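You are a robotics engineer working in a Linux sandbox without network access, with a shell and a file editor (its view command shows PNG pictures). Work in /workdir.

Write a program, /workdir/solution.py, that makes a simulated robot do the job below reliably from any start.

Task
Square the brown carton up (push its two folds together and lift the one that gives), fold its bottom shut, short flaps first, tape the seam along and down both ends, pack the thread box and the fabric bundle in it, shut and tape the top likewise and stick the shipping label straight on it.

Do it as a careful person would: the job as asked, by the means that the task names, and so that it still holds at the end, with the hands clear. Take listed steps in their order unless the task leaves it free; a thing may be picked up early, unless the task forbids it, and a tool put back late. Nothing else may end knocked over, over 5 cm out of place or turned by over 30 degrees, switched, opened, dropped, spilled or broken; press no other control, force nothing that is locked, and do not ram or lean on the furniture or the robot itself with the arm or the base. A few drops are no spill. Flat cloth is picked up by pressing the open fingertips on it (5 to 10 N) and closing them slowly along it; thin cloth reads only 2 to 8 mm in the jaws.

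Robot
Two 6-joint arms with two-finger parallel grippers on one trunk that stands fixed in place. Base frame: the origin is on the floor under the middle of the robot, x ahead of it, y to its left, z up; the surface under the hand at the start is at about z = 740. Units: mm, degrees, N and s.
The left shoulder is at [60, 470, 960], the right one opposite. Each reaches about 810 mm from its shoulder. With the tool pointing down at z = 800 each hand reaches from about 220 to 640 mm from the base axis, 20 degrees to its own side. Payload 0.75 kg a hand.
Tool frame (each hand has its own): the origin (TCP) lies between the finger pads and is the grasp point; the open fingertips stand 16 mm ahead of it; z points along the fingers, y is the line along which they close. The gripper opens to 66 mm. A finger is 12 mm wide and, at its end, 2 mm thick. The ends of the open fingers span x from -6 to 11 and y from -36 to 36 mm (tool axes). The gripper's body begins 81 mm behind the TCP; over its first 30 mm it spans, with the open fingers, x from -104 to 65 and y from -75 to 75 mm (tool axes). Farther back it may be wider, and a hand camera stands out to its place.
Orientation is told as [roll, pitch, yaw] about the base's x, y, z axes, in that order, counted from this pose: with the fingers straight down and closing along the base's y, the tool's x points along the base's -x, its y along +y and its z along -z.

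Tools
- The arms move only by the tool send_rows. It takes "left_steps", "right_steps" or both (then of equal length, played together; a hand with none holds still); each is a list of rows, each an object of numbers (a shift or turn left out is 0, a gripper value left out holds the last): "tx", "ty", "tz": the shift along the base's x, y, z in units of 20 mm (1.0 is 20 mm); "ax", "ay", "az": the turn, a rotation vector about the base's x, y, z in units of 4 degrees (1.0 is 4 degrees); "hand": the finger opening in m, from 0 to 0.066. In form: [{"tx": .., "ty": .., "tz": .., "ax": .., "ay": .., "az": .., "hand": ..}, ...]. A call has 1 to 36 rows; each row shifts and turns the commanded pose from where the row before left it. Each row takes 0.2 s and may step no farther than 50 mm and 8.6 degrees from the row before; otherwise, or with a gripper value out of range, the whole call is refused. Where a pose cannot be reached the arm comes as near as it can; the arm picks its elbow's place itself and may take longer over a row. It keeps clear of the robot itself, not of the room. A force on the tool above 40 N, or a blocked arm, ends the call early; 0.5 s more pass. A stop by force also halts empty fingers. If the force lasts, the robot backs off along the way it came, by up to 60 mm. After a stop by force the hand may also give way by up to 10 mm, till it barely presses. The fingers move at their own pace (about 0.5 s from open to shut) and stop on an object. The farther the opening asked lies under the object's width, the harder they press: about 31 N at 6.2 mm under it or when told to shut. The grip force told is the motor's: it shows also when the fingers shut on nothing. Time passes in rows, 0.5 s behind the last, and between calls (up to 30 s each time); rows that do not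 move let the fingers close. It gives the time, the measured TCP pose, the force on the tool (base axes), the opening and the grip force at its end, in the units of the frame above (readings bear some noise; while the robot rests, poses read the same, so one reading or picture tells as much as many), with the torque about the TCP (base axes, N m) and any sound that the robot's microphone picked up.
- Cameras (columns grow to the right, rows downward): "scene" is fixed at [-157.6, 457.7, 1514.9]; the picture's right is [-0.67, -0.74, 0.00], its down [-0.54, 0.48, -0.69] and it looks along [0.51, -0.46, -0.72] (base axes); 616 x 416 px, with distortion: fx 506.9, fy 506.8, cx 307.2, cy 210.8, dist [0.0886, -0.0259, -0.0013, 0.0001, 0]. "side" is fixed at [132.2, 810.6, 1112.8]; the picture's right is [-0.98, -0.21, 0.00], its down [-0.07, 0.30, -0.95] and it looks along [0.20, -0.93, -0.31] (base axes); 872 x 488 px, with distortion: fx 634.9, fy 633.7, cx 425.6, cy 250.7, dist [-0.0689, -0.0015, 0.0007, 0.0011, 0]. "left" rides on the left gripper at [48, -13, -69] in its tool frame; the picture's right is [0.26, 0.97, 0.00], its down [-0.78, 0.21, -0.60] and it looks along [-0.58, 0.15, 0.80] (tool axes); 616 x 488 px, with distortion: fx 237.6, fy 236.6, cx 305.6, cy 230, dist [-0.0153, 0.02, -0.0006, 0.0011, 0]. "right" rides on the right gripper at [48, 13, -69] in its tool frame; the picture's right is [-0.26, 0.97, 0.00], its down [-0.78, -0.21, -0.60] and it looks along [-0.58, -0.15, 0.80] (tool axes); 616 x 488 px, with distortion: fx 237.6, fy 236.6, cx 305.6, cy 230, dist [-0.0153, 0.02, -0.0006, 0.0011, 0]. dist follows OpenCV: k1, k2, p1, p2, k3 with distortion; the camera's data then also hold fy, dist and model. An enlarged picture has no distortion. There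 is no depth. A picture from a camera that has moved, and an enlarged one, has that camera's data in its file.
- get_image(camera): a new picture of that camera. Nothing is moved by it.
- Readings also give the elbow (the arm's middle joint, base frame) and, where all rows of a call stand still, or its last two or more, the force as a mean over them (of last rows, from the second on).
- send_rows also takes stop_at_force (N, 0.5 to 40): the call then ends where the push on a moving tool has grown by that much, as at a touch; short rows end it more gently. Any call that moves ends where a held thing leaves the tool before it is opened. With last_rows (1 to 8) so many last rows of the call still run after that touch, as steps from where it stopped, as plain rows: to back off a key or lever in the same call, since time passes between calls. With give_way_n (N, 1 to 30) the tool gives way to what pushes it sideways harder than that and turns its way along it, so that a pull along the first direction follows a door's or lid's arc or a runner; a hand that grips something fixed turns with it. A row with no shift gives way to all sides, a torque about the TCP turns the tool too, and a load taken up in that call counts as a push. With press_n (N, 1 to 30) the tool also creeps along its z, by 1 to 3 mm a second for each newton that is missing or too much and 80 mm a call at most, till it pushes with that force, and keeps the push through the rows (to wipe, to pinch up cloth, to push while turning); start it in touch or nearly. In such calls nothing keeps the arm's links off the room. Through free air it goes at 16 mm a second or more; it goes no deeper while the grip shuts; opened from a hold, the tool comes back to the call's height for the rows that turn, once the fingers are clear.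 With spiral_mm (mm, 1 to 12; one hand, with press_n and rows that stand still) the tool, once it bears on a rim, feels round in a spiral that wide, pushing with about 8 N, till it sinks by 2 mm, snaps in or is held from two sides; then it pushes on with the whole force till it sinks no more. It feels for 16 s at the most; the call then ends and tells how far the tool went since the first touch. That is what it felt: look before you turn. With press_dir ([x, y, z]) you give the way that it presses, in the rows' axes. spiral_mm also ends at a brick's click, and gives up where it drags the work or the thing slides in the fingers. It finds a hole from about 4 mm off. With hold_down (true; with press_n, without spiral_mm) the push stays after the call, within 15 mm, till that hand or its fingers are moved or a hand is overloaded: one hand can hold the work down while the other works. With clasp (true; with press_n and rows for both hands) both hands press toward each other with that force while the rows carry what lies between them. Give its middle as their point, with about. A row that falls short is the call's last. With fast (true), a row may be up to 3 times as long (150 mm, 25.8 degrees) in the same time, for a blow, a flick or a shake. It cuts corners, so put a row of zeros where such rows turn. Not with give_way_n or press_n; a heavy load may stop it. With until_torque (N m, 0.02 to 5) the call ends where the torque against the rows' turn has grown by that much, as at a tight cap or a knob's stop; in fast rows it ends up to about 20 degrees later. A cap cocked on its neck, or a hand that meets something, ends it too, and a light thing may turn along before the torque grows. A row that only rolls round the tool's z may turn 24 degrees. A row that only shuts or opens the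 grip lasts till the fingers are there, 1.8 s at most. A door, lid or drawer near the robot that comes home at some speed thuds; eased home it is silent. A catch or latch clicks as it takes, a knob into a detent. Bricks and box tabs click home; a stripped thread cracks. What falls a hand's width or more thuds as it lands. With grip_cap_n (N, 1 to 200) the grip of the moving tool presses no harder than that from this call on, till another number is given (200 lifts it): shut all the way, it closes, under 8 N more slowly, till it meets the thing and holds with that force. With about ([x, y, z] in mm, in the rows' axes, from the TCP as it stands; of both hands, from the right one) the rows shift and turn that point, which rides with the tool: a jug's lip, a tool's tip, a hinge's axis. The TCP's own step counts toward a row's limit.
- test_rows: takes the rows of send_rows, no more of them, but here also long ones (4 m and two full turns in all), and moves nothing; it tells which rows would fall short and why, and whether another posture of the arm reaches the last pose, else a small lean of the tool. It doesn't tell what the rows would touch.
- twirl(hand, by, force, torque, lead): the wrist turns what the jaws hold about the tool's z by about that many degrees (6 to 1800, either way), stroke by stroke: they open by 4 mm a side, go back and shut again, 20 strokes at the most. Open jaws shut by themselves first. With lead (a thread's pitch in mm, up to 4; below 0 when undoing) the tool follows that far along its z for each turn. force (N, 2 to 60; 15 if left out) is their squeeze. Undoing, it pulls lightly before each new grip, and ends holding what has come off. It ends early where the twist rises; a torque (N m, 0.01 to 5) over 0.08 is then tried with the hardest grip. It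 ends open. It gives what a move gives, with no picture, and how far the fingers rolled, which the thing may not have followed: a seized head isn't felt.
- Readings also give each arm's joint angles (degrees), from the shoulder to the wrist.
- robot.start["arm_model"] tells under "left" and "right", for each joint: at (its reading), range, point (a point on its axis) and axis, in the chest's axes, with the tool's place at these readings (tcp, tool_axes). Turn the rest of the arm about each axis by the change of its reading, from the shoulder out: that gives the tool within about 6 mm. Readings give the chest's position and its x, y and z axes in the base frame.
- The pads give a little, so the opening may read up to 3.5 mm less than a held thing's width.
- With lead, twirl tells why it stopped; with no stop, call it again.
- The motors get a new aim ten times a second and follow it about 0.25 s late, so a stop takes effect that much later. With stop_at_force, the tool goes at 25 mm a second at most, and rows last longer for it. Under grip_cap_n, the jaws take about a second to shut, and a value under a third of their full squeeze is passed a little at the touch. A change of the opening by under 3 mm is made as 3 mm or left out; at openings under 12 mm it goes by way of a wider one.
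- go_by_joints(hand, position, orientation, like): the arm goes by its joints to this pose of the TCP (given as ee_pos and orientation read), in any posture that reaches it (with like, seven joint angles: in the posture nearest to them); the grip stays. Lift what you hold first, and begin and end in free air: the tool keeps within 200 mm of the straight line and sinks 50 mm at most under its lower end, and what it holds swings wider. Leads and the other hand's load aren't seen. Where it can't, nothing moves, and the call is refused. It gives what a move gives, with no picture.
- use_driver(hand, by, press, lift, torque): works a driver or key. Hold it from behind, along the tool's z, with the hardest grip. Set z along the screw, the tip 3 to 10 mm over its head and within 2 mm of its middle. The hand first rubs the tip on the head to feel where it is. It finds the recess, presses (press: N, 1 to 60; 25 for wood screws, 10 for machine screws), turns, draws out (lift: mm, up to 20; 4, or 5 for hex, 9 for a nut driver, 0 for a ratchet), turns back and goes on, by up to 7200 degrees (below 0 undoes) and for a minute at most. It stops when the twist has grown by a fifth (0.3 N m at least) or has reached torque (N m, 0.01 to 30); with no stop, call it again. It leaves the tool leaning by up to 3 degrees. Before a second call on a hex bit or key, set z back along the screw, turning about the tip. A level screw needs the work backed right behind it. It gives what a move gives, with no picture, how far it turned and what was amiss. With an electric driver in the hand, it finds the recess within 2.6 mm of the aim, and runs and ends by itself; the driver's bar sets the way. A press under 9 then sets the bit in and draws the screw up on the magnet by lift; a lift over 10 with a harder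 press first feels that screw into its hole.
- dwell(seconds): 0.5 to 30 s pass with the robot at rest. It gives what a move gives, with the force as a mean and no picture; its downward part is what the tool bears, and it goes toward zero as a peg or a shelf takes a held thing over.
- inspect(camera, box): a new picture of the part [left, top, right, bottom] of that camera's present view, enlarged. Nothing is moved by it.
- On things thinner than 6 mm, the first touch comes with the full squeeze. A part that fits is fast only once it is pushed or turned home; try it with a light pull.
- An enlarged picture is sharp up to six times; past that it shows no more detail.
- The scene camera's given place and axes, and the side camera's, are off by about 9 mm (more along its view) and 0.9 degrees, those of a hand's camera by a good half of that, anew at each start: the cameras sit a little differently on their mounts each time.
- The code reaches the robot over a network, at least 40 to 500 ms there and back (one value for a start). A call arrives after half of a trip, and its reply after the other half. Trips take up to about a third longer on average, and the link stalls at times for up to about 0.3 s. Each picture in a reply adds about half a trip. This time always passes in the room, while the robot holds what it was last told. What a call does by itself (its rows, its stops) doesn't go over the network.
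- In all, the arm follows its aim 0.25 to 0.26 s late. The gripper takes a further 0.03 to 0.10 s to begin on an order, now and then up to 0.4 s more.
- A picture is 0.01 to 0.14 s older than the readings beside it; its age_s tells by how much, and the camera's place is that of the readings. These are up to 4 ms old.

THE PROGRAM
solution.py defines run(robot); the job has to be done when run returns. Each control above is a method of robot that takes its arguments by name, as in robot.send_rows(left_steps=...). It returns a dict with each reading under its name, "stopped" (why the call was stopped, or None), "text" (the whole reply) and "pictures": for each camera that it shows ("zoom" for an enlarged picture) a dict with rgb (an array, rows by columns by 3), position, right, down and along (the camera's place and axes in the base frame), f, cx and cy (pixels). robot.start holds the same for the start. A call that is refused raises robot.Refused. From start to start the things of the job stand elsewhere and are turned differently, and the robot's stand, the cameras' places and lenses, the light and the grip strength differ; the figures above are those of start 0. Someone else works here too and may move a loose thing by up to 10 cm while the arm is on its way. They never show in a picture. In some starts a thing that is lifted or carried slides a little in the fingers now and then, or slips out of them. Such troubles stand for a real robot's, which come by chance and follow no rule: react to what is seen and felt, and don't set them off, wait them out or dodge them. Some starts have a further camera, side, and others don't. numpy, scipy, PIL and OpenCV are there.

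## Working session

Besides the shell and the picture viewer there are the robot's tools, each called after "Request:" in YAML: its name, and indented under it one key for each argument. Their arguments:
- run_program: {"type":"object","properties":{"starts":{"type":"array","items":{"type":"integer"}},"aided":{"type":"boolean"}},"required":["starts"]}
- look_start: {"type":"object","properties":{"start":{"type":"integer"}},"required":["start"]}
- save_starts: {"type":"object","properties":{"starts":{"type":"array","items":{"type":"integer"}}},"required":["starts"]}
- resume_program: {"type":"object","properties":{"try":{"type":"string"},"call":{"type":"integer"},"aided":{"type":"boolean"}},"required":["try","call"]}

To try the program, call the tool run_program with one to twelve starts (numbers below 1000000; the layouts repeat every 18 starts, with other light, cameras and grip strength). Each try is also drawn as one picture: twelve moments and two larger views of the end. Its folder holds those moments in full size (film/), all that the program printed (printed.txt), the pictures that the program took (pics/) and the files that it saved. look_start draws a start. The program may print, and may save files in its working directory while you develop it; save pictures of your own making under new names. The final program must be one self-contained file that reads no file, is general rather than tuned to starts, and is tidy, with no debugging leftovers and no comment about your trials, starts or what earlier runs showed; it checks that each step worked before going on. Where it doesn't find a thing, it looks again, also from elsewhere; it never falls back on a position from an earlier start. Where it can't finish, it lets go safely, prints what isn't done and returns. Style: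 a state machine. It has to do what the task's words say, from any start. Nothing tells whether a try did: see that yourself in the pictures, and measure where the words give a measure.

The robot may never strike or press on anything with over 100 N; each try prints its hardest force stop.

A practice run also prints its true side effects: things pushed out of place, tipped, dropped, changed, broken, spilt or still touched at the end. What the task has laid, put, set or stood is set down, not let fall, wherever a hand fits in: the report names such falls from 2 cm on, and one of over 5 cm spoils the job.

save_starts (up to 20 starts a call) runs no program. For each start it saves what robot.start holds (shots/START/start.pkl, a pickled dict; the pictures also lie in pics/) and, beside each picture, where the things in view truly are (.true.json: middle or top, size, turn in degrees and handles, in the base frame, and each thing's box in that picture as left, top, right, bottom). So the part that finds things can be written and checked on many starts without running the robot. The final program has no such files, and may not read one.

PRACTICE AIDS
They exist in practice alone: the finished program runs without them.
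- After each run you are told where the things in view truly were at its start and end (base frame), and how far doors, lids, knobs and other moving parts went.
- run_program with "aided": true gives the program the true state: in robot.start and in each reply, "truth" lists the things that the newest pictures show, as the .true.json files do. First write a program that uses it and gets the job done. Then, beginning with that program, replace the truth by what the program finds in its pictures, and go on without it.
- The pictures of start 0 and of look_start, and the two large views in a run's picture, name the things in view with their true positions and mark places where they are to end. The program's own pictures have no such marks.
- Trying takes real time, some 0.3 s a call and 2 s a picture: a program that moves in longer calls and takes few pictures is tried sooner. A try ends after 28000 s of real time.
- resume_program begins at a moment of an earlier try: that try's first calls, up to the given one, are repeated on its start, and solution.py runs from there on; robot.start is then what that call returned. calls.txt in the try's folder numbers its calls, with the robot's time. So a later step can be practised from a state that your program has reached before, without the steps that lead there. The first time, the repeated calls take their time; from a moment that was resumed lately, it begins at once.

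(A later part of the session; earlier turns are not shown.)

```bash
cd /workdir; cat src/i_pack.py src/j_label.py src/z_run.py dev/ex.py dev/te.py
```

```text
# ---------------------------------------------------------------- turning over and packing

def facing_away(thing, hand):
    """The frame of a thing that looks the same from both ends, with its x away from a hand's shoulder."""
    return thing @ Pose(R=rz(180 * (thing.R[:, 0] @ (thing.p - shoulder(hand)) < 0)))


def tipping(start, goal, reach, stand):
    """The way of a carton's middle while it is tipped by 90 degrees, near side up, just over the table.

    It reaches so far ahead of its middle, and stands so far under it.
    """
    way = []
    for angle in np.arange(0, 91, 7.5):
        pose = start.toward(goal, angle / 90) @ Pose(R=ry(angle))
        pose.p[2] = TABLE + reach * sin(angle) + stand * cos(angle) + 15
        way.append(pose)
    return way + [way[-1].shifted(-17 * EZ)]


def side_flap_holds(span, height, pitch, splay):
    """Both hands' holds, from the lying carton's middle, on the two upright flaps at its near end."""
    return {h: Pose((-106, SIDE[h] * (span + CARD / 2), height), axes((cos(pitch), 0, -sin(pitch)), x=-EZ))
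            .turned(-SIDE[h] * splay * EZ, vec(-HEIGHT / 2, SIDE[h] * span, 0)) for h in HANDS}


def stand_up(job, holds, reach, stand, goal):
    """Stands the lying carton up on its far end."""
    arms = job.arms

    def middle():
        return flat_pose(*job.box.p[:2], job.box.yaw, TABLE + stand)

    def astride(hand, back=0.0):
        return middle() @ holds[hand].shifted(-SIDE[hand] * 9 * EY) @ Pose(-back * EZ)

    job.approach("carton", lambda: {h: astride(h, 55) for h in HANDS})
    lying = middle()
    job.must(arms.move({h: [astride(h), lying @ holds[h]] for h in HANDS}, step=10), "met something at the flaps")
    arms.grip(dict.fromkeys(HANDS, 0), rows=5)
    job.note("pinched")
    job.must(min(arms.opening.values()) > 1, "missed a flap")
    job.must(arms.move({h: [pose @ holds[h] for pose in tipping(lying, goal, reach, stand)] for h in HANDS}, step=14, spin=4),
             "could not stand the carton up")
    job.note("stood")
    arms.grip(dict.fromkeys(HANDS, 50))
    arms.shift({h: 50 * EZ + goal.R @ (-15, 10 * SIDE[h], 0) for h in HANDS})


def turn_over(job):
    """Clasps the carton between the open hands and lays it on its far end."""
    arms = job.arms

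    def middle():
        return job.box.shifted(-HEIGHT / 2 * EZ)

    def slanted(hand, slant):
        side = SIDE[hand]
        return tool((-42, side * (HALF[1] + CARD), 4),
                    axes((sin(slant), -side * cos(slant), 0), x=-vec(cos(slant), side * sin(slant), 0)))

    first = {h: easiest(h, [middle()], [slanted(h, s) for s in slants]) for h, slants in (("left", (28, 20, 36)), ("right", (10, 3, -4, 18)))}
    last = {"left": slanted("left", 28), "right": slanted("right", 20)}

    def clasp(hand, share, gap=0.0, push=0.0):
        pose = way[round(share * (len(way) - 1))] if share else middle()
        outward = SIDE[hand] * pose.R[:, 1]
        return (pose @ first[hand].toward(last[hand], share)).shifted(gap * outward).pushing(-push * outward)

    job.approach("carton", lambda: {h: clasp(h, 0, 35) for h in HANDS}, dict.fromkeys(HANDS, 56))
    job.stances = ("bottom", "tipped")
    way = [pose.shifted(3 * EZ) for pose in tipping(middle(), flat_pose(450, -30, -3), HALF[0] + CARD, HEIGHT / 2 + FLAP)]
    way[-1] = way[-2].shifted(-20 * EZ)
    job.must(arms.move({h: [clasp(h, 0), clasp(h, 0, push=9)] for h in HANDS}, step=8), "could not clasp the carton")
    job.note("clasped")
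    job.must(arms.move({h: [clasp(h, s, push=9) for s in np.linspace(0.01, 1, len(way))] for h in HANDS}, step=12, spin=4),
             "could not tip the carton")
    job.note("tipped")
    arms.move({h: [clasp(h, 1), clasp(h, 1, 35)] for h in HANDS}, step=10)
    return look_at_carton


def stand_on_bottom(job):
    """Takes the tipped carton by its long flaps and stands it on its taped bottom."""
    job.stances = ("tipped", "top")
    stand_up(job, side_flap_holds(HALF[1], 12, 20, 17), HEIGHT / 2 + CARD, HALF[0] + CARD, flat_pose(402, -30, -4))
    return look_at_carton


GOODS = {"thread box": ("left", vec(125, 52, 44)), "fabric bundle": ("right", vec(130, 54, 38))}


def still_to_pack(job):
    """The goods that are not in the carton: what was taken there counts once it has been seen in it."""
    job.packed |= {name for name in job.taken if job.eyes.shows_inside(name)}
    return [name for name in GOODS if name not in job.packed]


def pack(job):
    """Lays the next of the goods into the carton, lengthwise against the wall across from the hand."""
    arms = job.arms
    name = still_to_pack(job)[0]
    hand, size = GOODS[name]
    side = SIDE[hand]
    hold = tool((0, 0, size[2] - 21), leaning(-EX, 12, -EX))

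    def grip(height):
        return {hand: (facing_away(job.eyes.pose(name), hand) @ hold).shifted(height * EZ)}

    def inside(across, height, tilt):
        """The thing's underside so far across, and its lower edge so high over the floor."""
        lift = CARD - HEIGHT + height + size[1] / 2 * sin(tilt)
        return job.box @ Pose((-3, -side * across, lift), rx(-side * tilt)) @ hold

    job.eyes.thing(name, hand)
    job.approach(name, lambda: grip(70))
    job.must(arms.move(grip(0), step=8), "met something at the " + name)
    arms.grip({hand: 0}, rows=5)
    job.note("gripped")
    job.must(arms.opening[hand] > 35, "missed the " + name)
    job.taken[name] = grip(0)[hand]
    arms.carry(hand, 1.0)
    job.must(arms.shift({hand: 80 * EZ}, step=14), "could not lift the " + name)
    job.find_carton([other for other in HANDS if other != hand])
    arms.travel({hand: inside(0, 195, 10)}, margin=55)
    job.note("carried")
    job.must(arms.opening[hand] > 35, "lost the " + name)
    job.must(arms.move({hand: [inside(5, 95, 12), inside(42, 55, 20)]}, step=12), "could not get into the carton")
    job.must(arms.move({hand: inside(44, 8, 20)}, step=8), "could not lay the " + name + " down")
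    job.note("in")
    arms.carry(hand, 0)
    arms.grip({hand: size[1] + 10})
    job.note("let go")
    arms.move({hand: [inside(32, 50, 20), inside(5, 110, 12), inside(0, 170, 10)]}, step=12)
    return look_at_carton


def put_back(job):
    """Sets goods that a hand still has down where they were taken."""
    arms = job.arms
    for name, grip in job.taken.items():
        hand, size = GOODS[name]
        if name not in job.packed and 35 < arms.opening[hand] < size[1] + 4:
            arms.shift({hand: max(TABLE + 210 - arms.at[hand].p[2], 20) * EZ}, step=14)
            arms.travel({hand: grip.shifted(70 * EZ)}, margin=55)
            arms.move({hand: grip.shifted(2 * EZ)}, step=8)
    return start_over
# ---------------------------------------------------------------- the label

LABEL = vec(114, 76)  # its frame has its origin in its middle and x from the end that stands out of the feeder
PINCH = 14.0          # so much of it is between the fingers


def label_hold(slant, camera):
    """The left tool in the label's frame: the fingers over and under its free end."""
    ahead = rz(slant) @ (cos(25), 0, -sin(25))
    return tool((PINCH - LABEL[0] / 2, 0, 0), axes(ahead, x=camera * rz(slant) @ EY))


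def label_place(box):
    return box @ Pose((0, 30, CARD))


def next_when_sealed(job):
    """The state that follows for the packed and taped carton; None when the job is done."""
    job.label = job.eyes.stuck_label()
    job.note("label %s" % (job.label and np.r_[job.box.inv()(job.label.p)[:2], wrap(job.label.yaw - job.box.yaw, 180)]))
    if not job.label:
        return slide_carton if astray(job.box, 50, 18) else take_label
    return None if job.wiped else wipe_label


def take_label(job):
    """Pinches the end of the label that stands out and draws it off the feeder."""
    arms = job.arms

    def grip(hold, along=0.0, up=0.0):
        label = facing_away(job.eyes.pose("label"), "left")
        return (label @ hold).shifted(label.R @ (along, 0, up))

    def merit(hold):
        poses = [grip(hold), grip(hold, -110, 30), grip(hold, -45, 70), label_place(job.box) @ hold]
        return min(25, *(ease("left", pose) for pose in poses)) - abs(heading(hold.R[:, 2])) / 3

    job.eyes.thing("label", "left")
    hold = job.label_hold = max((label_hold(slant, camera) for slant in range(-30, 31, 10) for camera in (1, -1)), key=merit)
    job.approach("label", lambda: {"left": grip(hold, -45, 70)}, {"left": 36})
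    job.must(arms.move({"left": grip(hold, -35, 5)}, step=12), "met something at the label")
    arms.settle(["left"])
    job.note("pregrasp")
    job.must(arms.move({"left": grip(hold)}, step=6), "met something at the label")
    arms.grip({"left": 0})
    job.note("pinched")
    job.must(arms.move({"left": [grip(hold, -50, 6), grip(hold, -100, 31)]}, step=7), "could not draw the label off")
    job.note("drawn")
    arms.shift({"left": 70 * EZ})
    job.note("up")
    return lay_label


def label_finger(label, x, y=0.0, height=0.0, push=0.0):
    """The right hand's shut fingers on the label."""
    return (label @ tool((x, y, height), leaning(-EY, 28, -EY))).pushing(-push * EZ)


def lay_label(job):
    """Lays the label down from its far end, and holds it there while the left fingers leave it."""
    arms = job.arms
    job.find_carton(["right"])
    place, hold = label_place(job.box), job.label_hold
    free = LABEL[0] - PINCH

    def lowered(angle):
        """The label, stuck at its far end, rising to the fingers at this angle."""
        return (place @ hold).shifted(place.R @ (free * (1 - cos(angle)), 0, free * sin(angle) + 2))

    arms.move({"left": Pose(np.r_[arms.aim["left"].p[:2], lowered(42).p[2] + 45], arms.aim["left"].R)})
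    job.must(arms.move({"left": lowered(42).shifted(30 * EZ)}), "could not carry the label")
    arms.settle(["left"])
    job.note("label over")
    job.must(arms.move({"left": [lowered(a) for a in (42, 34, 26, 18, 11, 5)]}, step=7), "could not lay the label down")
    job.note("label laid")
    arms.travel({"right": label_finger(place, 45, 0, 30)}, grips={"right": 0})
    job.must(arms.move({"right": [label_finger(place, 45), label_finger(place, 45, push=7), label_finger(place, 0, push=7)]}, step=8),
             "could not press the label")
    job.note("pressed")
    arms.move({"left": lowered(5).shifted(7 * EZ)}, rows=4, grips={"left": 14})
    job.note("opened")
    arms.shift({"left": place.R @ (-35, 0, 3)}, step=5)
    job.note("out")
    arms.shift({"left": place.R @ (-40, 70, 70)})
    arms.move({"right": [label_finger(place, -50, push=7), label_finger(place, -50, 0, 60)]}, step=12)
    return look_at_carton


def wipe_label(job):
    """Strokes the label down from its middle to its ends and corners."""
    arms = job.arms
    label = job.label @ Pose(R=rz(180 * (job.label.R[:, 0] @ job.box.R[:, 0] < 0)))
    arms.travel({"right": label_finger(label, 0, 0, 30)}, grips={"right": 0})
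    strokes = []
    for x, y in ((-52, 0), (52, 0), (-52, 26), (-52, -26), (52, -26), (52, 26)):
        strokes += [label_finger(label, *spot) for spot in ((0, y / 3, 14), (0, y / 3, 0, 7), (x / 4, y, 0, 7), (x, y, 0, 7), (x, y, 14))]
    job.must(arms.move({"right": strokes}, step=14), "could not wipe the label on")
    job.note("wiped")
    arms.shift({"right": (0, -80, 70)})
    job.wiped = True
    return look_at_carton
# ---------------------------------------------------------------- the state machine

def look_at_carton(job):
    """Sees how far the job has got."""
    stance = job.find_carton()
    if stance == "lying":
        return next_when_lying(job)
    if stance == "tipped":
        return stand_on_bottom
    job.end = stance
    return next_when_standing(job)


def start_over(job):
    """Opens the fingers, draws the hands back along them and lifts them clear."""
    arms = job.arms
    for hand in HANDS:
        arms.carry(hand, 0)
    arms.move({h: Pose(arms.at[h].p, arms.at[h].R) for h in HANDS}, rows=4,
              grips={h: arms.opening[h] + 30 for h in HANDS}, grip_cap_n=200)
    for _ in range(2):
        if arms.shift({h: (-45 * arms.at[h].R[:, 2] + 30 * EZ) * (arms.tip(h)[2] < TABLE + 280) for h in HANDS}, step=12):
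            break
    arms.settle(HANDS)
    return look_at_carton


# The state that follows a trouble in a state, if not start_over: what a hand holds is first set down.
AFTER_TROUBLE = {take_gun: lift_gun, tape_seam: leave_seam, leave_seam: lift_gun, return_gun: lift_gun, pack: put_back,
                 start_over: look_at_carton}
PATIENCE = {look_at_carton: 60, start_over: 30}  # how often a state is tried for an end of the carton, if not 7 times


class Job:
    """What the states share."""

    def __init__(self, robot):
        self.robot, self.arms = robot, Arms(robot)
        self.eyes = Eyes(robot, self.arms)
        self.stances, self.end, self.retries = ("lying",), "bottom", 0
        self.splayed, self.sealed, self.packed = set(), set(), set()
        self.strip_sounded_right, self.taken = {}, {}
        self.opening_place = self.gun_home = self.label_hold = self.label = self.lost = None
        self.gun_hold, self.wiped = gun_hold(), False

    @property
    def box(self):
        return self.eyes.pose("carton")

    @property
    def wall(self):
        return max(self.eyes.seen["carton"].values[3], 0)

    @property
    def flaps(self):
        return dict(zip(FLAPS, self.eyes.seen["carton"].values[4:]))

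    @staticmethod
    def must(worked, otherwise):
        if not worked:
            raise Trouble(otherwise)

    def find_carton(self, hands=HANDS):
        """Looks for the carton with these hands' cameras, and tells its stance."""
        possible = ("bottom", "tipped", "top") if "bottom" in self.sealed else ("lying", "bottom")
        self.stances = (self.eyes.carton(self.stances, possible, hands),)
        return self.stances[0]

    def undone(self):
        steps = {"the bottom is not shut and taped": "bottom" in self.sealed,
                 **{"the %s is not packed" % name: name in self.packed for name in GOODS},
                 "the top is not shut and taped": "top" in self.sealed,
                 "the tape gun is not back in its place": not self.gun_home,
                 "the label is not stuck on": self.label and self.wiped,
                 "the label is not straight": not self.label or abs(wrap(self.label.yaw - self.box.yaw, 180)) < 10}
        return [step for step, done in steps.items() if not done]

    def approach(self, name, places, grips=None):
        """Takes the open hands to their places() near a thing, and looks at it again from there. Gives its pose.

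        A thing that can't be seen from there is looked for anew, and trusted if that finds it where it was.
        """
        for _ in range(3):
            before, hands = self.eyes.pose(name), list(places())
            self.arms.travel(places(), dict.fromkeys(hands, WIDE))
            if not self.eyes.again(name, hands):
                lost, self.lost = self.lost, before
                self.must(lost and lost.gap(before)[0] < 12, "the %s is no longer where it was" % name)
            if max(before.gap(self.eyes.pose(name)) / vec(18, 6)) < 1:
                self.must(self.arms.move(places(), rows=3, grips=grips), "met something near the " + name)
                self.arms.settle(hands)
                self.note("approached")
                return self.eyes.pose(name)
        raise Trouble("the %s does not keep still" % name)


def run(robot):
    job, state, visits, troubles, given_up = Job(robot), look_at_carton, Counter(), 0, False
    while state and not (given_up and state is look_at_carton):
        job.retries = visits[state, job.end]
        visits[state, job.end] += 1
        job.note(state)
        try:
            if job.retries >= PATIENCE.get(state, 7):
                given_up = True
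                raise Trouble("tried too often")
            state = state(job)
        except (Trouble, robot.Refused) as trouble:
            print("%s: %s" % (state.__name__, trouble))
            job.note("trouble")
            state, troubles = AFTER_TROUBLE.get(state, start_over), troubles + 1
            given_up = given_up or troubles > 20
    print("Not done: " + "; ".join(job.undone()) if job.undone() else "Done.")
"""experiment helpers on top of src/"""
import sys,glob,os,pickle,time
sys.path.insert(0,'/workdir/dev')
for f in sorted(glob.glob('/workdir/src/*.py')): exec(compile(open(f).read(),f,'exec'))
import xl
from xl import Rec,log,zoom,brief
np.set_printoptions(precision=1,suppress=True,linewidth=170)
def I(v): return ' '.join(str(int(round(x))) for x in np.ravel(v))
def show(A,tag='',hands=HANDS):
    t=f"{tag}#{getattr(A.robot,'_n','')}"
    for h in hands: t+=f" | {h[0]} tip {I(A.tip(h))} lead {I(A.lead(h))} F {I(A.force[h])} g{A.opening[h]:.0f}"
    print(t)
def truth(A,tag='',cams=('side',),extra=()):
    T={}
    for c in cams:
        for t in A.robot.get_image(camera=c).get('truth',[]): T[t['name']]=t
    brief({'truth':list(T.values())},'   T '+tag)
    for n,t in T.items():
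        if any(e in n for e in extra): print('     ',{k:v for k,v in t.items() if k not in('box','shut_open','moves')})
    return T
def startno(): return int(os.getcwd().split('start')[-1])
def wall(T):
    for n in('left wall','right wall'):
        if 'brown carton '+n in T: return T['brown carton '+n]['now']
    return 180-T['brown carton back wall']['now']
def lean(h,t,x): return axes((0,-SIDE[h]*sin(t),-cos(t)),x=x)
def tube(T):
    """carton pose from truth: x along long side (left wall +), y front->back, z to the top flaps; skew"""
    g=lambda n: vec(*T['brown carton'+n]['centre']) if 'brown carton'+n in T else None
    f,b,l,r=g(''),g(' back wall'),g(' left wall'),g(' right wall')
    c=(f+b)/2 if f is not None and b is not None else (l+r)/2
    y=unit(b-f) if f is not None and b is not None else None
    x=unit(l-r) if l is not None and r is not None else unit(l-c) if l is not None else unit(c-r)
    z=unit(np.cross(x,y)); return Pose(c,axes(z,x=x))
def tb(A,tag,cams=('scene','side')):
    T={}
    for c in cams:
        for t in A.robot.get_image(camera=c).get('truth',[]): T[t['name']]=t
    s=' '.join(''.join(w[0] for w in n.replace('back','k').split()[2:])+f"={t['now']:.0f}" for n,t in sorted(T.items()) if n.startswith('brown carton') and 'now' in t and (abs(t['now'])>1.5))
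    try: B=tube(T); print('   T',tag,'c',I(B.p),'x',I(100*B.R[:,0]),'z',I(100*B.R[:,2]),s); T['B']=B
    except Exception as e: print('   T',tag,s,'nopose')
    return T
def gunpose(A,T,tag=''):
    """gun pose from truth (centre, handle point) and the closing axis; returns it and the tool's pose in it"""
    t=T.get('red tape gun')
    if t is None: print('     no gun'); return None,None
    c=vec(*t['centre']); d=c-vec(*t['handles'][0]); y=-A.at['right'].R[:,1]
    z=unit(np.cross(d,y)); R=axes(z,x=d)@rz(-heading((88,17))); G=Pose(c,R); H=G.inv()@A.at['right']
    print('     gun',tag,'roller',I(G(ROLLER)),'x',I(100*R[:,0]),'z',I(100*R[:,2]),'tilt',t['tilt'],'tcp in gun',I(H.p),'alpha',I(heading((-H.R[2,2],H.R[0,2]))),'twist',I(np.degrees(np.arcsin(H.R[0,1]))))
    return G,H
exec(compile(open('/workdir/dev/te.py').read(),'te.py','exec'))
"""dev wrappers: logging eyes/job, state snapshots for resuming"""
import traceback,json
def parse(T):
    B=tube(T); end='top' if B.R[2,2]>0 else 'bottom'; yaw=wrap(B.yaw+45,180)-45
    H=Pose(B.p+(0,0,50.5),rz(yaw)); ang={}
    for n,t in T.items():
        if n.endswith(end+' flap'):
            q=H.inv()(t['pivot']); ang[('left' if q[1]>0 else 'right') if abs(q[1])>40 else ('far' if q[0]>0 else 'near')]=t['now']
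    return H,ang,end,np.degrees(np.arccos(abs(B.R[2,2])))
def true_tube(T):
    if 'brown carton' in T: t=T['brown carton']; return vec(*t['centre'][:2],t['yaw']+90,wall(T))
    a,b=[vec(*T['brown carton front %s flap'%e]['centre']) for e in('bottom','top')]; return vec(*((a+b)/2)[:2],heading(b-a),wall(T))
def true_box(T):
    H,ang,end,tilt=parse(T); return vec(*H.p[:2],H.yaw,wall(T),*[ang.get(k,999) for k in FLAPS]),end,tilt
TNAMES={'thread box':'thread box','label':'shipping label','fabric bundle':'fabric bundle','tape gun':'red tape gun'}
def truthline(T,name,stance):
    try:
        if name!='carton': t=T[TNAMES[name]]; return I(t['centre'][:2])+' '+I(t['yaw']+90*(name=='label'))
        if stance=='lying': return I(true_tube(T))
        if stance=='tipped': B=tube(T); return I(B.p)+' z '+I(100*B.R[:,2])
        v,end,tilt=true_box(T); return I(v).replace('999','?')+(f' tilt {tilt:.0f} z {parse(T)[0].p[2]:.0f}' if tilt>1.5 else '')
    except Exception: return ''
_Eyes,_Job=Eyes,Job
class Stop(Exception): pass
class Tap:
    def __init__(s,robot): s.r=robot; s.pics={}; s.T={}
    def get_image(s,camera):
        o=s.r.get_image(camera=camera); s.pics[camera]=o['pictures'][camera]
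        for t in o.get('truth',[]): s.T[t['name']]=t
        return o
class Eyes(_Eyes):
    state=''; n=0
    def __init__(s,robot,arms): _Eyes.__init__(s,Tap(robot),arms)
    def save(s,tag):
        t=s.robot; T=t.T
        if t.pics:
            with open('looks.pkl','ab') as f: pickle.dump(dict(tag=tag,state=s.state,n=t.r._n,pics=t.pics,at={h:(p.p,p.R) for h,p in s.arms.reading.items()},joints=dict(s.arms.joints),opening=dict(s.arms.opening),truth=T,cal=(s.calibration.errors,s.calibration.root,{h:list(v) for h,v in s.calibration.seats.items()}),seen={k:(skey(f.shape),f.values) for k,f in s.seen.items()}),f)
            s.n+=1
        t.pics={}; t.T={}; return T
    def views_from(s,*a):
        if s.save('missed'): print('   (no find)')
        return _Eyes.views_from(s,*a)
    def accept(s,name,fit):
        n=s.n; T=s.save(name); r=_Eyes.accept(s,name,fit); k=skey(fit.shape)
        print(f'   L{n} {k[:6]} {I(fit.values)} f{fit.found:.2f}/{fit.sought:.0f} | T',truthline(T,name,k)); return r
    def again(s,name,hands):
        r=_Eyes.again(s,name,hands)
        if not r: print(f'   L{s.n} NOT SEEN AGAIN',truthline(s.save('lost'),name,skey(s.seen[name].shape)))
        return r
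    def gun_hold(s):
        try: H=_Eyes.gun_hold(s)
        finally: n=s.n; T=s.save('gun_hold')
        t=T.get('red tape gun'); G=s.arms.at['right']@H.inv()
        print(f'   L{n} gun alpha',I(heading((-H.R[2,2],H.R[0,2]))),'tcp',I(H.p),'centre',I(G.p),'| T',t and t['centre']); return H
    def snap(s,tag,hands=HANDS):
        for h in hands: s.robot.get_image(h)
        print(f'   L{s.n} snap',tag); return s.save(tag)
def skey(shape): return next(k for k,v in {**STANCES,**THINGS,'stuck':STUCK_LABEL}.items() if v is shape)
def _plain(o):
    if isinstance(o,Pose): return ('POSE',o.p,o.R,o.push)
    if isinstance(o,dict): return {k:_plain(v) for k,v in o.items()}
    if isinstance(o,tuple): return tuple(_plain(v) for v in o)
    return o
def _posed(o):
    if isinstance(o,tuple) and len(o)==4 and isinstance(o[0],str) and o[0]=='POSE': return Pose(*o[1:])
    if isinstance(o,dict): return {k:_posed(v) for k,v in o.items()}
    if isinstance(o,tuple): return tuple(_posed(v) for v in o)
    return o
OPT={}
class Job(_Job):
    def __init__(s,robot):
        _Job.__init__(s,robot); s.first=None
        if robot.start['t']>1: s.restore(robot)
    def snapshot(s,state):
        a,e=s.arms,s.eyes
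        d=dict(t=a.reply['t'],n=s.robot._n,state=state.__name__,pos={h:a.reading[h].p for h in HANDS},job={k:v for k,v in s.__dict__.items() if k not in('robot','arms','eyes','first')},aim=a.aim,obstacle=a.obstacle,
               drives={h:d.__dict__ for h,d in a.drives.items()},cal=e.calibration.__dict__,seen={k:(skey(f.shape),f.values) for k,f in e.seen.items()})
        with open('states.pkl','ab') as f: pickle.dump(_plain(d),f)
    def restore(s,robot):
        f=open(f"/workdir/runs/{OPT['resume'][0]}/states.pkl",'rb'); L=[]
        while True:
            try: L.append(pickle.load(f))
            except EOFError: break
        d=_posed([x for x in L if x['n']==OPT['resume'][1]][-1]); a,e=s.arms,s.eyes
        s.__dict__.update(d['job']); a.obstacle=d['obstacle']; e.calibration.__dict__.update(d['cal'])
        for h in HANDS: a.drives[h].__dict__.update(d['drives'][h])
        a.read(robot.start); a.aim=d['aim']; s.first=globals()[OPT.get('first',d['state'])]
        for k,(key,v) in d['seen'].items(): e.seen[k]=type('F',(),dict(shape={**STANCES,**THINGS}[key],values=v,views=[],cameras=[]))()
        print('restored',d['state'],'off',[I(a.reading[h].p-d['pos'][h]) for h in HANDS])
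    def note(s,tag):
        if callable(tag):
            s.eyes.state=tag.__name__; s.snapshot(tag)
            print('==',tag.__name__,'#',s.robot._n,'t',I(s.arms.reply['t']))
            if (tag.__name__,s.end) in OPT.get('until',()) or s.retries>=OPT.get('limit',9) and tag not in(look_at_carton,start_over) or s.arms.reply['t']>OPT.get('seconds',1e9): raise Stop()
            return
        show(s.arms,'  '+tag)
        if tag in OPT.get('snaps',()) or tag=='trouble':
            T=s.eyes.snap(tag)
            if T and 'carton' in s.eyes.seen: print('      T',truthline(T,'carton',skey(s.eyes.seen['carton'].shape)))
        if tag in OPT.get('shots',()) or tag=='trouble': zoom(s.robot,'scene',(410,-40,860),430)
_run=run
def go(robot,**kw):
    log(); robot=Rec(robot); OPT.update(kw)
    try:
        if 'resume' in kw:
            src=open('/workdir/src/z_run.py').read(); src=src[src.index('def run('):].replace('def run(','def run2(').replace('    while state ','    state = job.first\n    while state ')
            exec(src,globals()); run2(robot)
        else: _run(robot)
        print('RETURNED')
    except Stop: print('STOPPED')
    except Exception: print(traceback.format_exc()[-900:])
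```

```bash
cd /workdir; cat dev/tp.py; cat /tmp/dec.py; cat dev/lk.py dev/vz.py
```

```text
"""tp.py run a b : true roller pose in the carton frame at each call"""
exec(open('/workdir/dev/vz.py').read())
def rd(o,h): return Pose(o[h+'_ee_pos'],Rotation.from_euler('xyz',o[h+'_orientation'],degrees=True).as_matrix()@DOWN)
def rows(run,a,b,C=None):
    C=C or xl.load('/workdir/runs/'+run); B=None; B0=None
    for i in range(a,min(b,len(C))):
        n,kw,o=C[i]
        if n!='send_rows': continue
        T={t['name']:t for t in o['truth']}; t=T.get('red tape gun')
        try: B=parse(T)[0]
        except Exception: pass
        if not t or B is None: continue
        B0=B0 or B
        d=B.R.T@(vec(*t['centre'])-vec(*t['handles'][0])); c=B.inv()(t['centre'])
        psi=np.degrees(np.arctan2(-d[0],-d[2]))+10.4; side=np.degrees(np.arcsin(d[1]/np.linalg.norm(d)))
        r=c+rx(side)@ry(psi)@NOSE_DOWN@ROLLER
        m=B0.inv()@B
        yield i,o,r,psi,side,f"{i} roller {I(r-(0,0,CARD))} psi {psi:.0f} side {side:.0f} g{o['right_grip_width']} tq{np.linalg.norm(o['right_ft_torque']):.1f} box {I(m.p)} {m.yaw:.0f} {o.get('heard') or ''} {(o['stopped'] or '')[:50]}"
if __name__=='__main__' and len(sys.argv)>3:
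    for k in range(1,len(sys.argv),3):
        print(sys.argv[k])
        for *_,s in rows(sys.argv[k],int(sys.argv[k+1]),int(sys.argv[k+2])): print(' ',s)
import sys; ARGS=sys.argv[1:]; sys.argv=sys.argv[:1]
exec(open('/workdir/dev/tp.py').read())
def states(run):
    f=open(f'/workdir/runs/{run}/states.pkl','rb'); L=[]
    while True:
        try: L.append(_posed(pickle.load(f)))
        except EOFError: return L
for run in ARGS:
    C=xl.load('/workdir/runs/'+run); S=states(run)
    for s,nx in zip(S,S[1:]):
        if s['state']!='tape_seam': continue
        key,v=s['seen']['carton']; box=STANCES[key].pose(v); hold=nx['job']['gun_hold']; off=s['drives']['right']['offsets']
        line=[]; first=True; lastx=None
        for i,o,r,psi,side,_ in rows(run,s['n']+3,nx['n'],C):
            T={t['name']:t for t in o['truth']}
            try: B=parse(T)[0]
            except Exception: continue
            at=rd(o,'right')@skew('right',np.delete(o['right_joint angles'],2),off)
            G=at@hold.inv(); e=box.inv()(G(ROLLER)); tr=box.inv()(B(r))
            gy=vec(*rz(T['red tape gun']['yaw'])[:,0])
            if first: m=box.inv()@B; line.append(f"box err {I(m.p)} {m.yaw:.0f}:"); first=False
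            k=(round(r[0]/45),r[2]>5)
            if k!=lastx: line.append(f"[x{r[0]:.0f} y{r[1]:.0f} est {e[1]:.0f} hand {I(tr-e)}]")
            lastx=k
        print(run[4:],key[0],' '.join(line))
"""lk.py cols width run:index:hand ...  or  lk.py run  (list)"""
import sys,pickle,cv2,numpy as np
def load(run):
    f=open(f'/workdir/runs/{run}/looks.pkl','rb'); L=[]
    while True:
        try: L.append(pickle.load(f))
        except EOFError: return L
def sheet(ims,cols,w,out='/tmp/a.png'):
    ims=[cv2.resize(i,(w,int(i.shape[0]*w/i.shape[1])),interpolation=cv2.INTER_AREA) for i in ims]; h=max(i.shape[0] for i in ims)
    S=np.zeros((h*-(-len(ims)//cols),w*cols,3),np.uint8)
    for k,i in enumerate(ims): S[k//cols*h:k//cols*h+i.shape[0],k%cols*w:k%cols*w+w]=i
    cv2.imwrite(out,S[...,::-1])
if __name__=='__main__':
    if len(sys.argv)==2: print(' '.join(f"{i}:{e['state'][:9]}/{e['tag']}" for i,e in enumerate(load(sys.argv[1]))))
    else:
        ims=[]
        for a in sys.argv[3:]:
            r,i,h=a.split(':'); e=load(r)[int(i)]
            for k in e['pics']:
                if k[0] in h: im=np.array(e['pics'][k]['rgb']).copy(); cv2.putText(im,f"{r[4:]} {i} {e['tag']} {k[0]}",(5,20),0,0.7,(255,255,0),2); ims.append(im)
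        sheet(ims,int(sys.argv[1]),int(sys.argv[2]))
"""offline vision helpers"""
exec(open('/workdir/dev/ex.py').read())
from lk import load,sheet
def draw(view,faces,camera=None,col=(0,255,0),im=None,text=''):
    im=view.rgb.copy() if im is None else im
    _,p,n,o=view.edges((camera or view.camera).inv()(faces))
    for q,k in zip(p,o): cv2.circle(im,tuple(np.round(q*16).astype(int)),14,col if k else tuple(min(255,c+110) for c in col),-1,cv2.LINE_AA,4)
    if text: cv2.putText(im,text,(5,20),0,0.6,(255,255,0),2)
    return im
def drawfit(f,text=''): return [draw(v,f.shape.faces(f.values),c,text=text) for v,c in zip(f.views,f.cameras)]
def startpic(s): return pickle.load(open(f'/workdir/shots/{s}/start.pkl','rb'))
RUNS=sorted(os.path.basename(os.path.dirname(f)) for f in glob.glob('/workdir/runs/*/looks.pkl'))
class Replay:
    """Eyes on stored looks"""
    def __init__(s): s.opening={}; s.joints={}; s.eyes=_Eyes(s,s)
    def get_image(s,camera): return {'pictures':s.e['pics']}
    def correct(s,*a): pass
    def views(s,e,hands=None):
        s.e=e
        if 'cal' in e: c=s.eyes.calibration; c.errors,c.root,c.seats=e['cal']
        s.opening=e['opening']
        s.joints=e.get('joints') or {h:inverse(h,Pose(*e['at'][h])) for h in HANDS}
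        return [s.eyes.view(h) for h in hands or e['pics']]
```

```bash
cd /workdir; python3 dev/lk.py 081_start6 | tr ' ' '\n' | sed -n 20,75p | tr '\n' ' '; echo; python3 dev/lk.py 081_start14 | tr ' ' '\n' | tail -40 | tr '\n' ' '; ls runs | tail -16 | tr '\n' ' '
```

```text
19:fold_long/carton 20:hand_over/carton 21:take_gun/tape gun 22:take_gun/tape gun 23:take_gun/tape gun 24:take_gun/gun_hold 25:tape_seam/gun_hold 26:tape_seam/gun_hold 27:tape_seam/trouble 28:look_at_c/carton 29:hold_shut/carton 30:hand_over/carton 31:take_gun/tape gun 32:take_gun/tape gun 33:take_gun/gun_hold 34:tape_seam/gun_hold 35:tape_seam/gun_hold 36:look_at_c/carton 37:turn_over/carton 38:look_at_c/carton 39:stand_on_/carton 40:look_at_c/carton 41:place_car/carton 42:look_at_c/carton 43:pack/thread box 44:pack/thread box 45:pack/thread box 46:pack/carton 47:look_at_c/carton 48:pack/missed 49:pack/fabric bundle 50:pack/fabric bundle 51:pack/fabric bundle 52:pack/carton 53:look_at_c/carton 54:fold_shor/carton 55:look_at_c/carton 56:fold_long/carton 57:hand_over/carton 58:take_gun/tape gun 59:take_gun/tape gun 60:take_gun/gun_hold 61:tape_seam/gun_hold 
45:take_gun/tape gun 46:take_gun/tape gun 47:take_gun/gun_hold 48:tape_seam/gun_hold 49:tape_seam/trouble 50:look_at_c/carton 51:hold_shut/carton 52:hand_over/carton 53:take_gun/tape gun 54:take_gun/tape gun 55:take_gun/gun_hold 56:tape_seam/gun_hold 57:tape_seam/trouble 58:look_at_c/carton 59:hold_shut/carton 60:hand_over/carton 61:take_gun/tape gun 62:take_gun/tape gun 63:take_gun/gun_hold 64:tape_seam/trouble 65:look_at_c/carton 66:hold_shut/carton 67:hand_over/carton 68:take_gun/missed 69:take_gun/missed 70:take_gun/tape gun 71:take_gun/tape gun 72:take_gun/tape gun 73:take_gun/trouble 74:look_at_c/carton 75:hold_shut/carton 079_start6 079_start7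 080_start0 080_start1 080_start10 080_start2 080_start4 080_start8 081_start11 081_start12 081_start14 081_start3 081_start5 081_start6 081_start7 081_start9 
```

```bash
cd /workdir; python3 dev/lk.py 081_start6 | tr ' ' '\n' | sed -n 60,100p | tr '\n' ' '; python3 dev/lk.py 3 600 081_start6:62:lr 081_start6:61:r 081_start14:49:lr 081_start6:26:r
```

```text
50:pack/fabric bundle 51:pack/fabric bundle 52:pack/carton 53:look_at_c/carton 54:fold_shor/carton 55:look_at_c/carton 56:fold_long/carton 57:hand_over/carton 58:take_gun/tape gun 59:take_gun/tape gun 60:take_gun/gun_hold 61:tape_seam/gun_hold 62:tape_seam/trouble 63:look_at_c/carton 64:hold_shut/carton 65:hand_over/carton 66:take_gun/tape gun 67:take_gun/tape gun 68:take_gun/gun_hold 69:tape_seam/gun_hold 70:tape_seam/trouble 71:look_at_c/carton 72:hold_shut/carton 73:hand_over/carton 74:take_gun/tape gun 75:take_gun/tape gun 76:take_gun/gun_hold 77:tape_seam/gun_hold 78:tape_seam/trouble 79:look_at_c/carton 80:hold_shut/carton 81:hand_over/carton 82:take_gun/tape 
```

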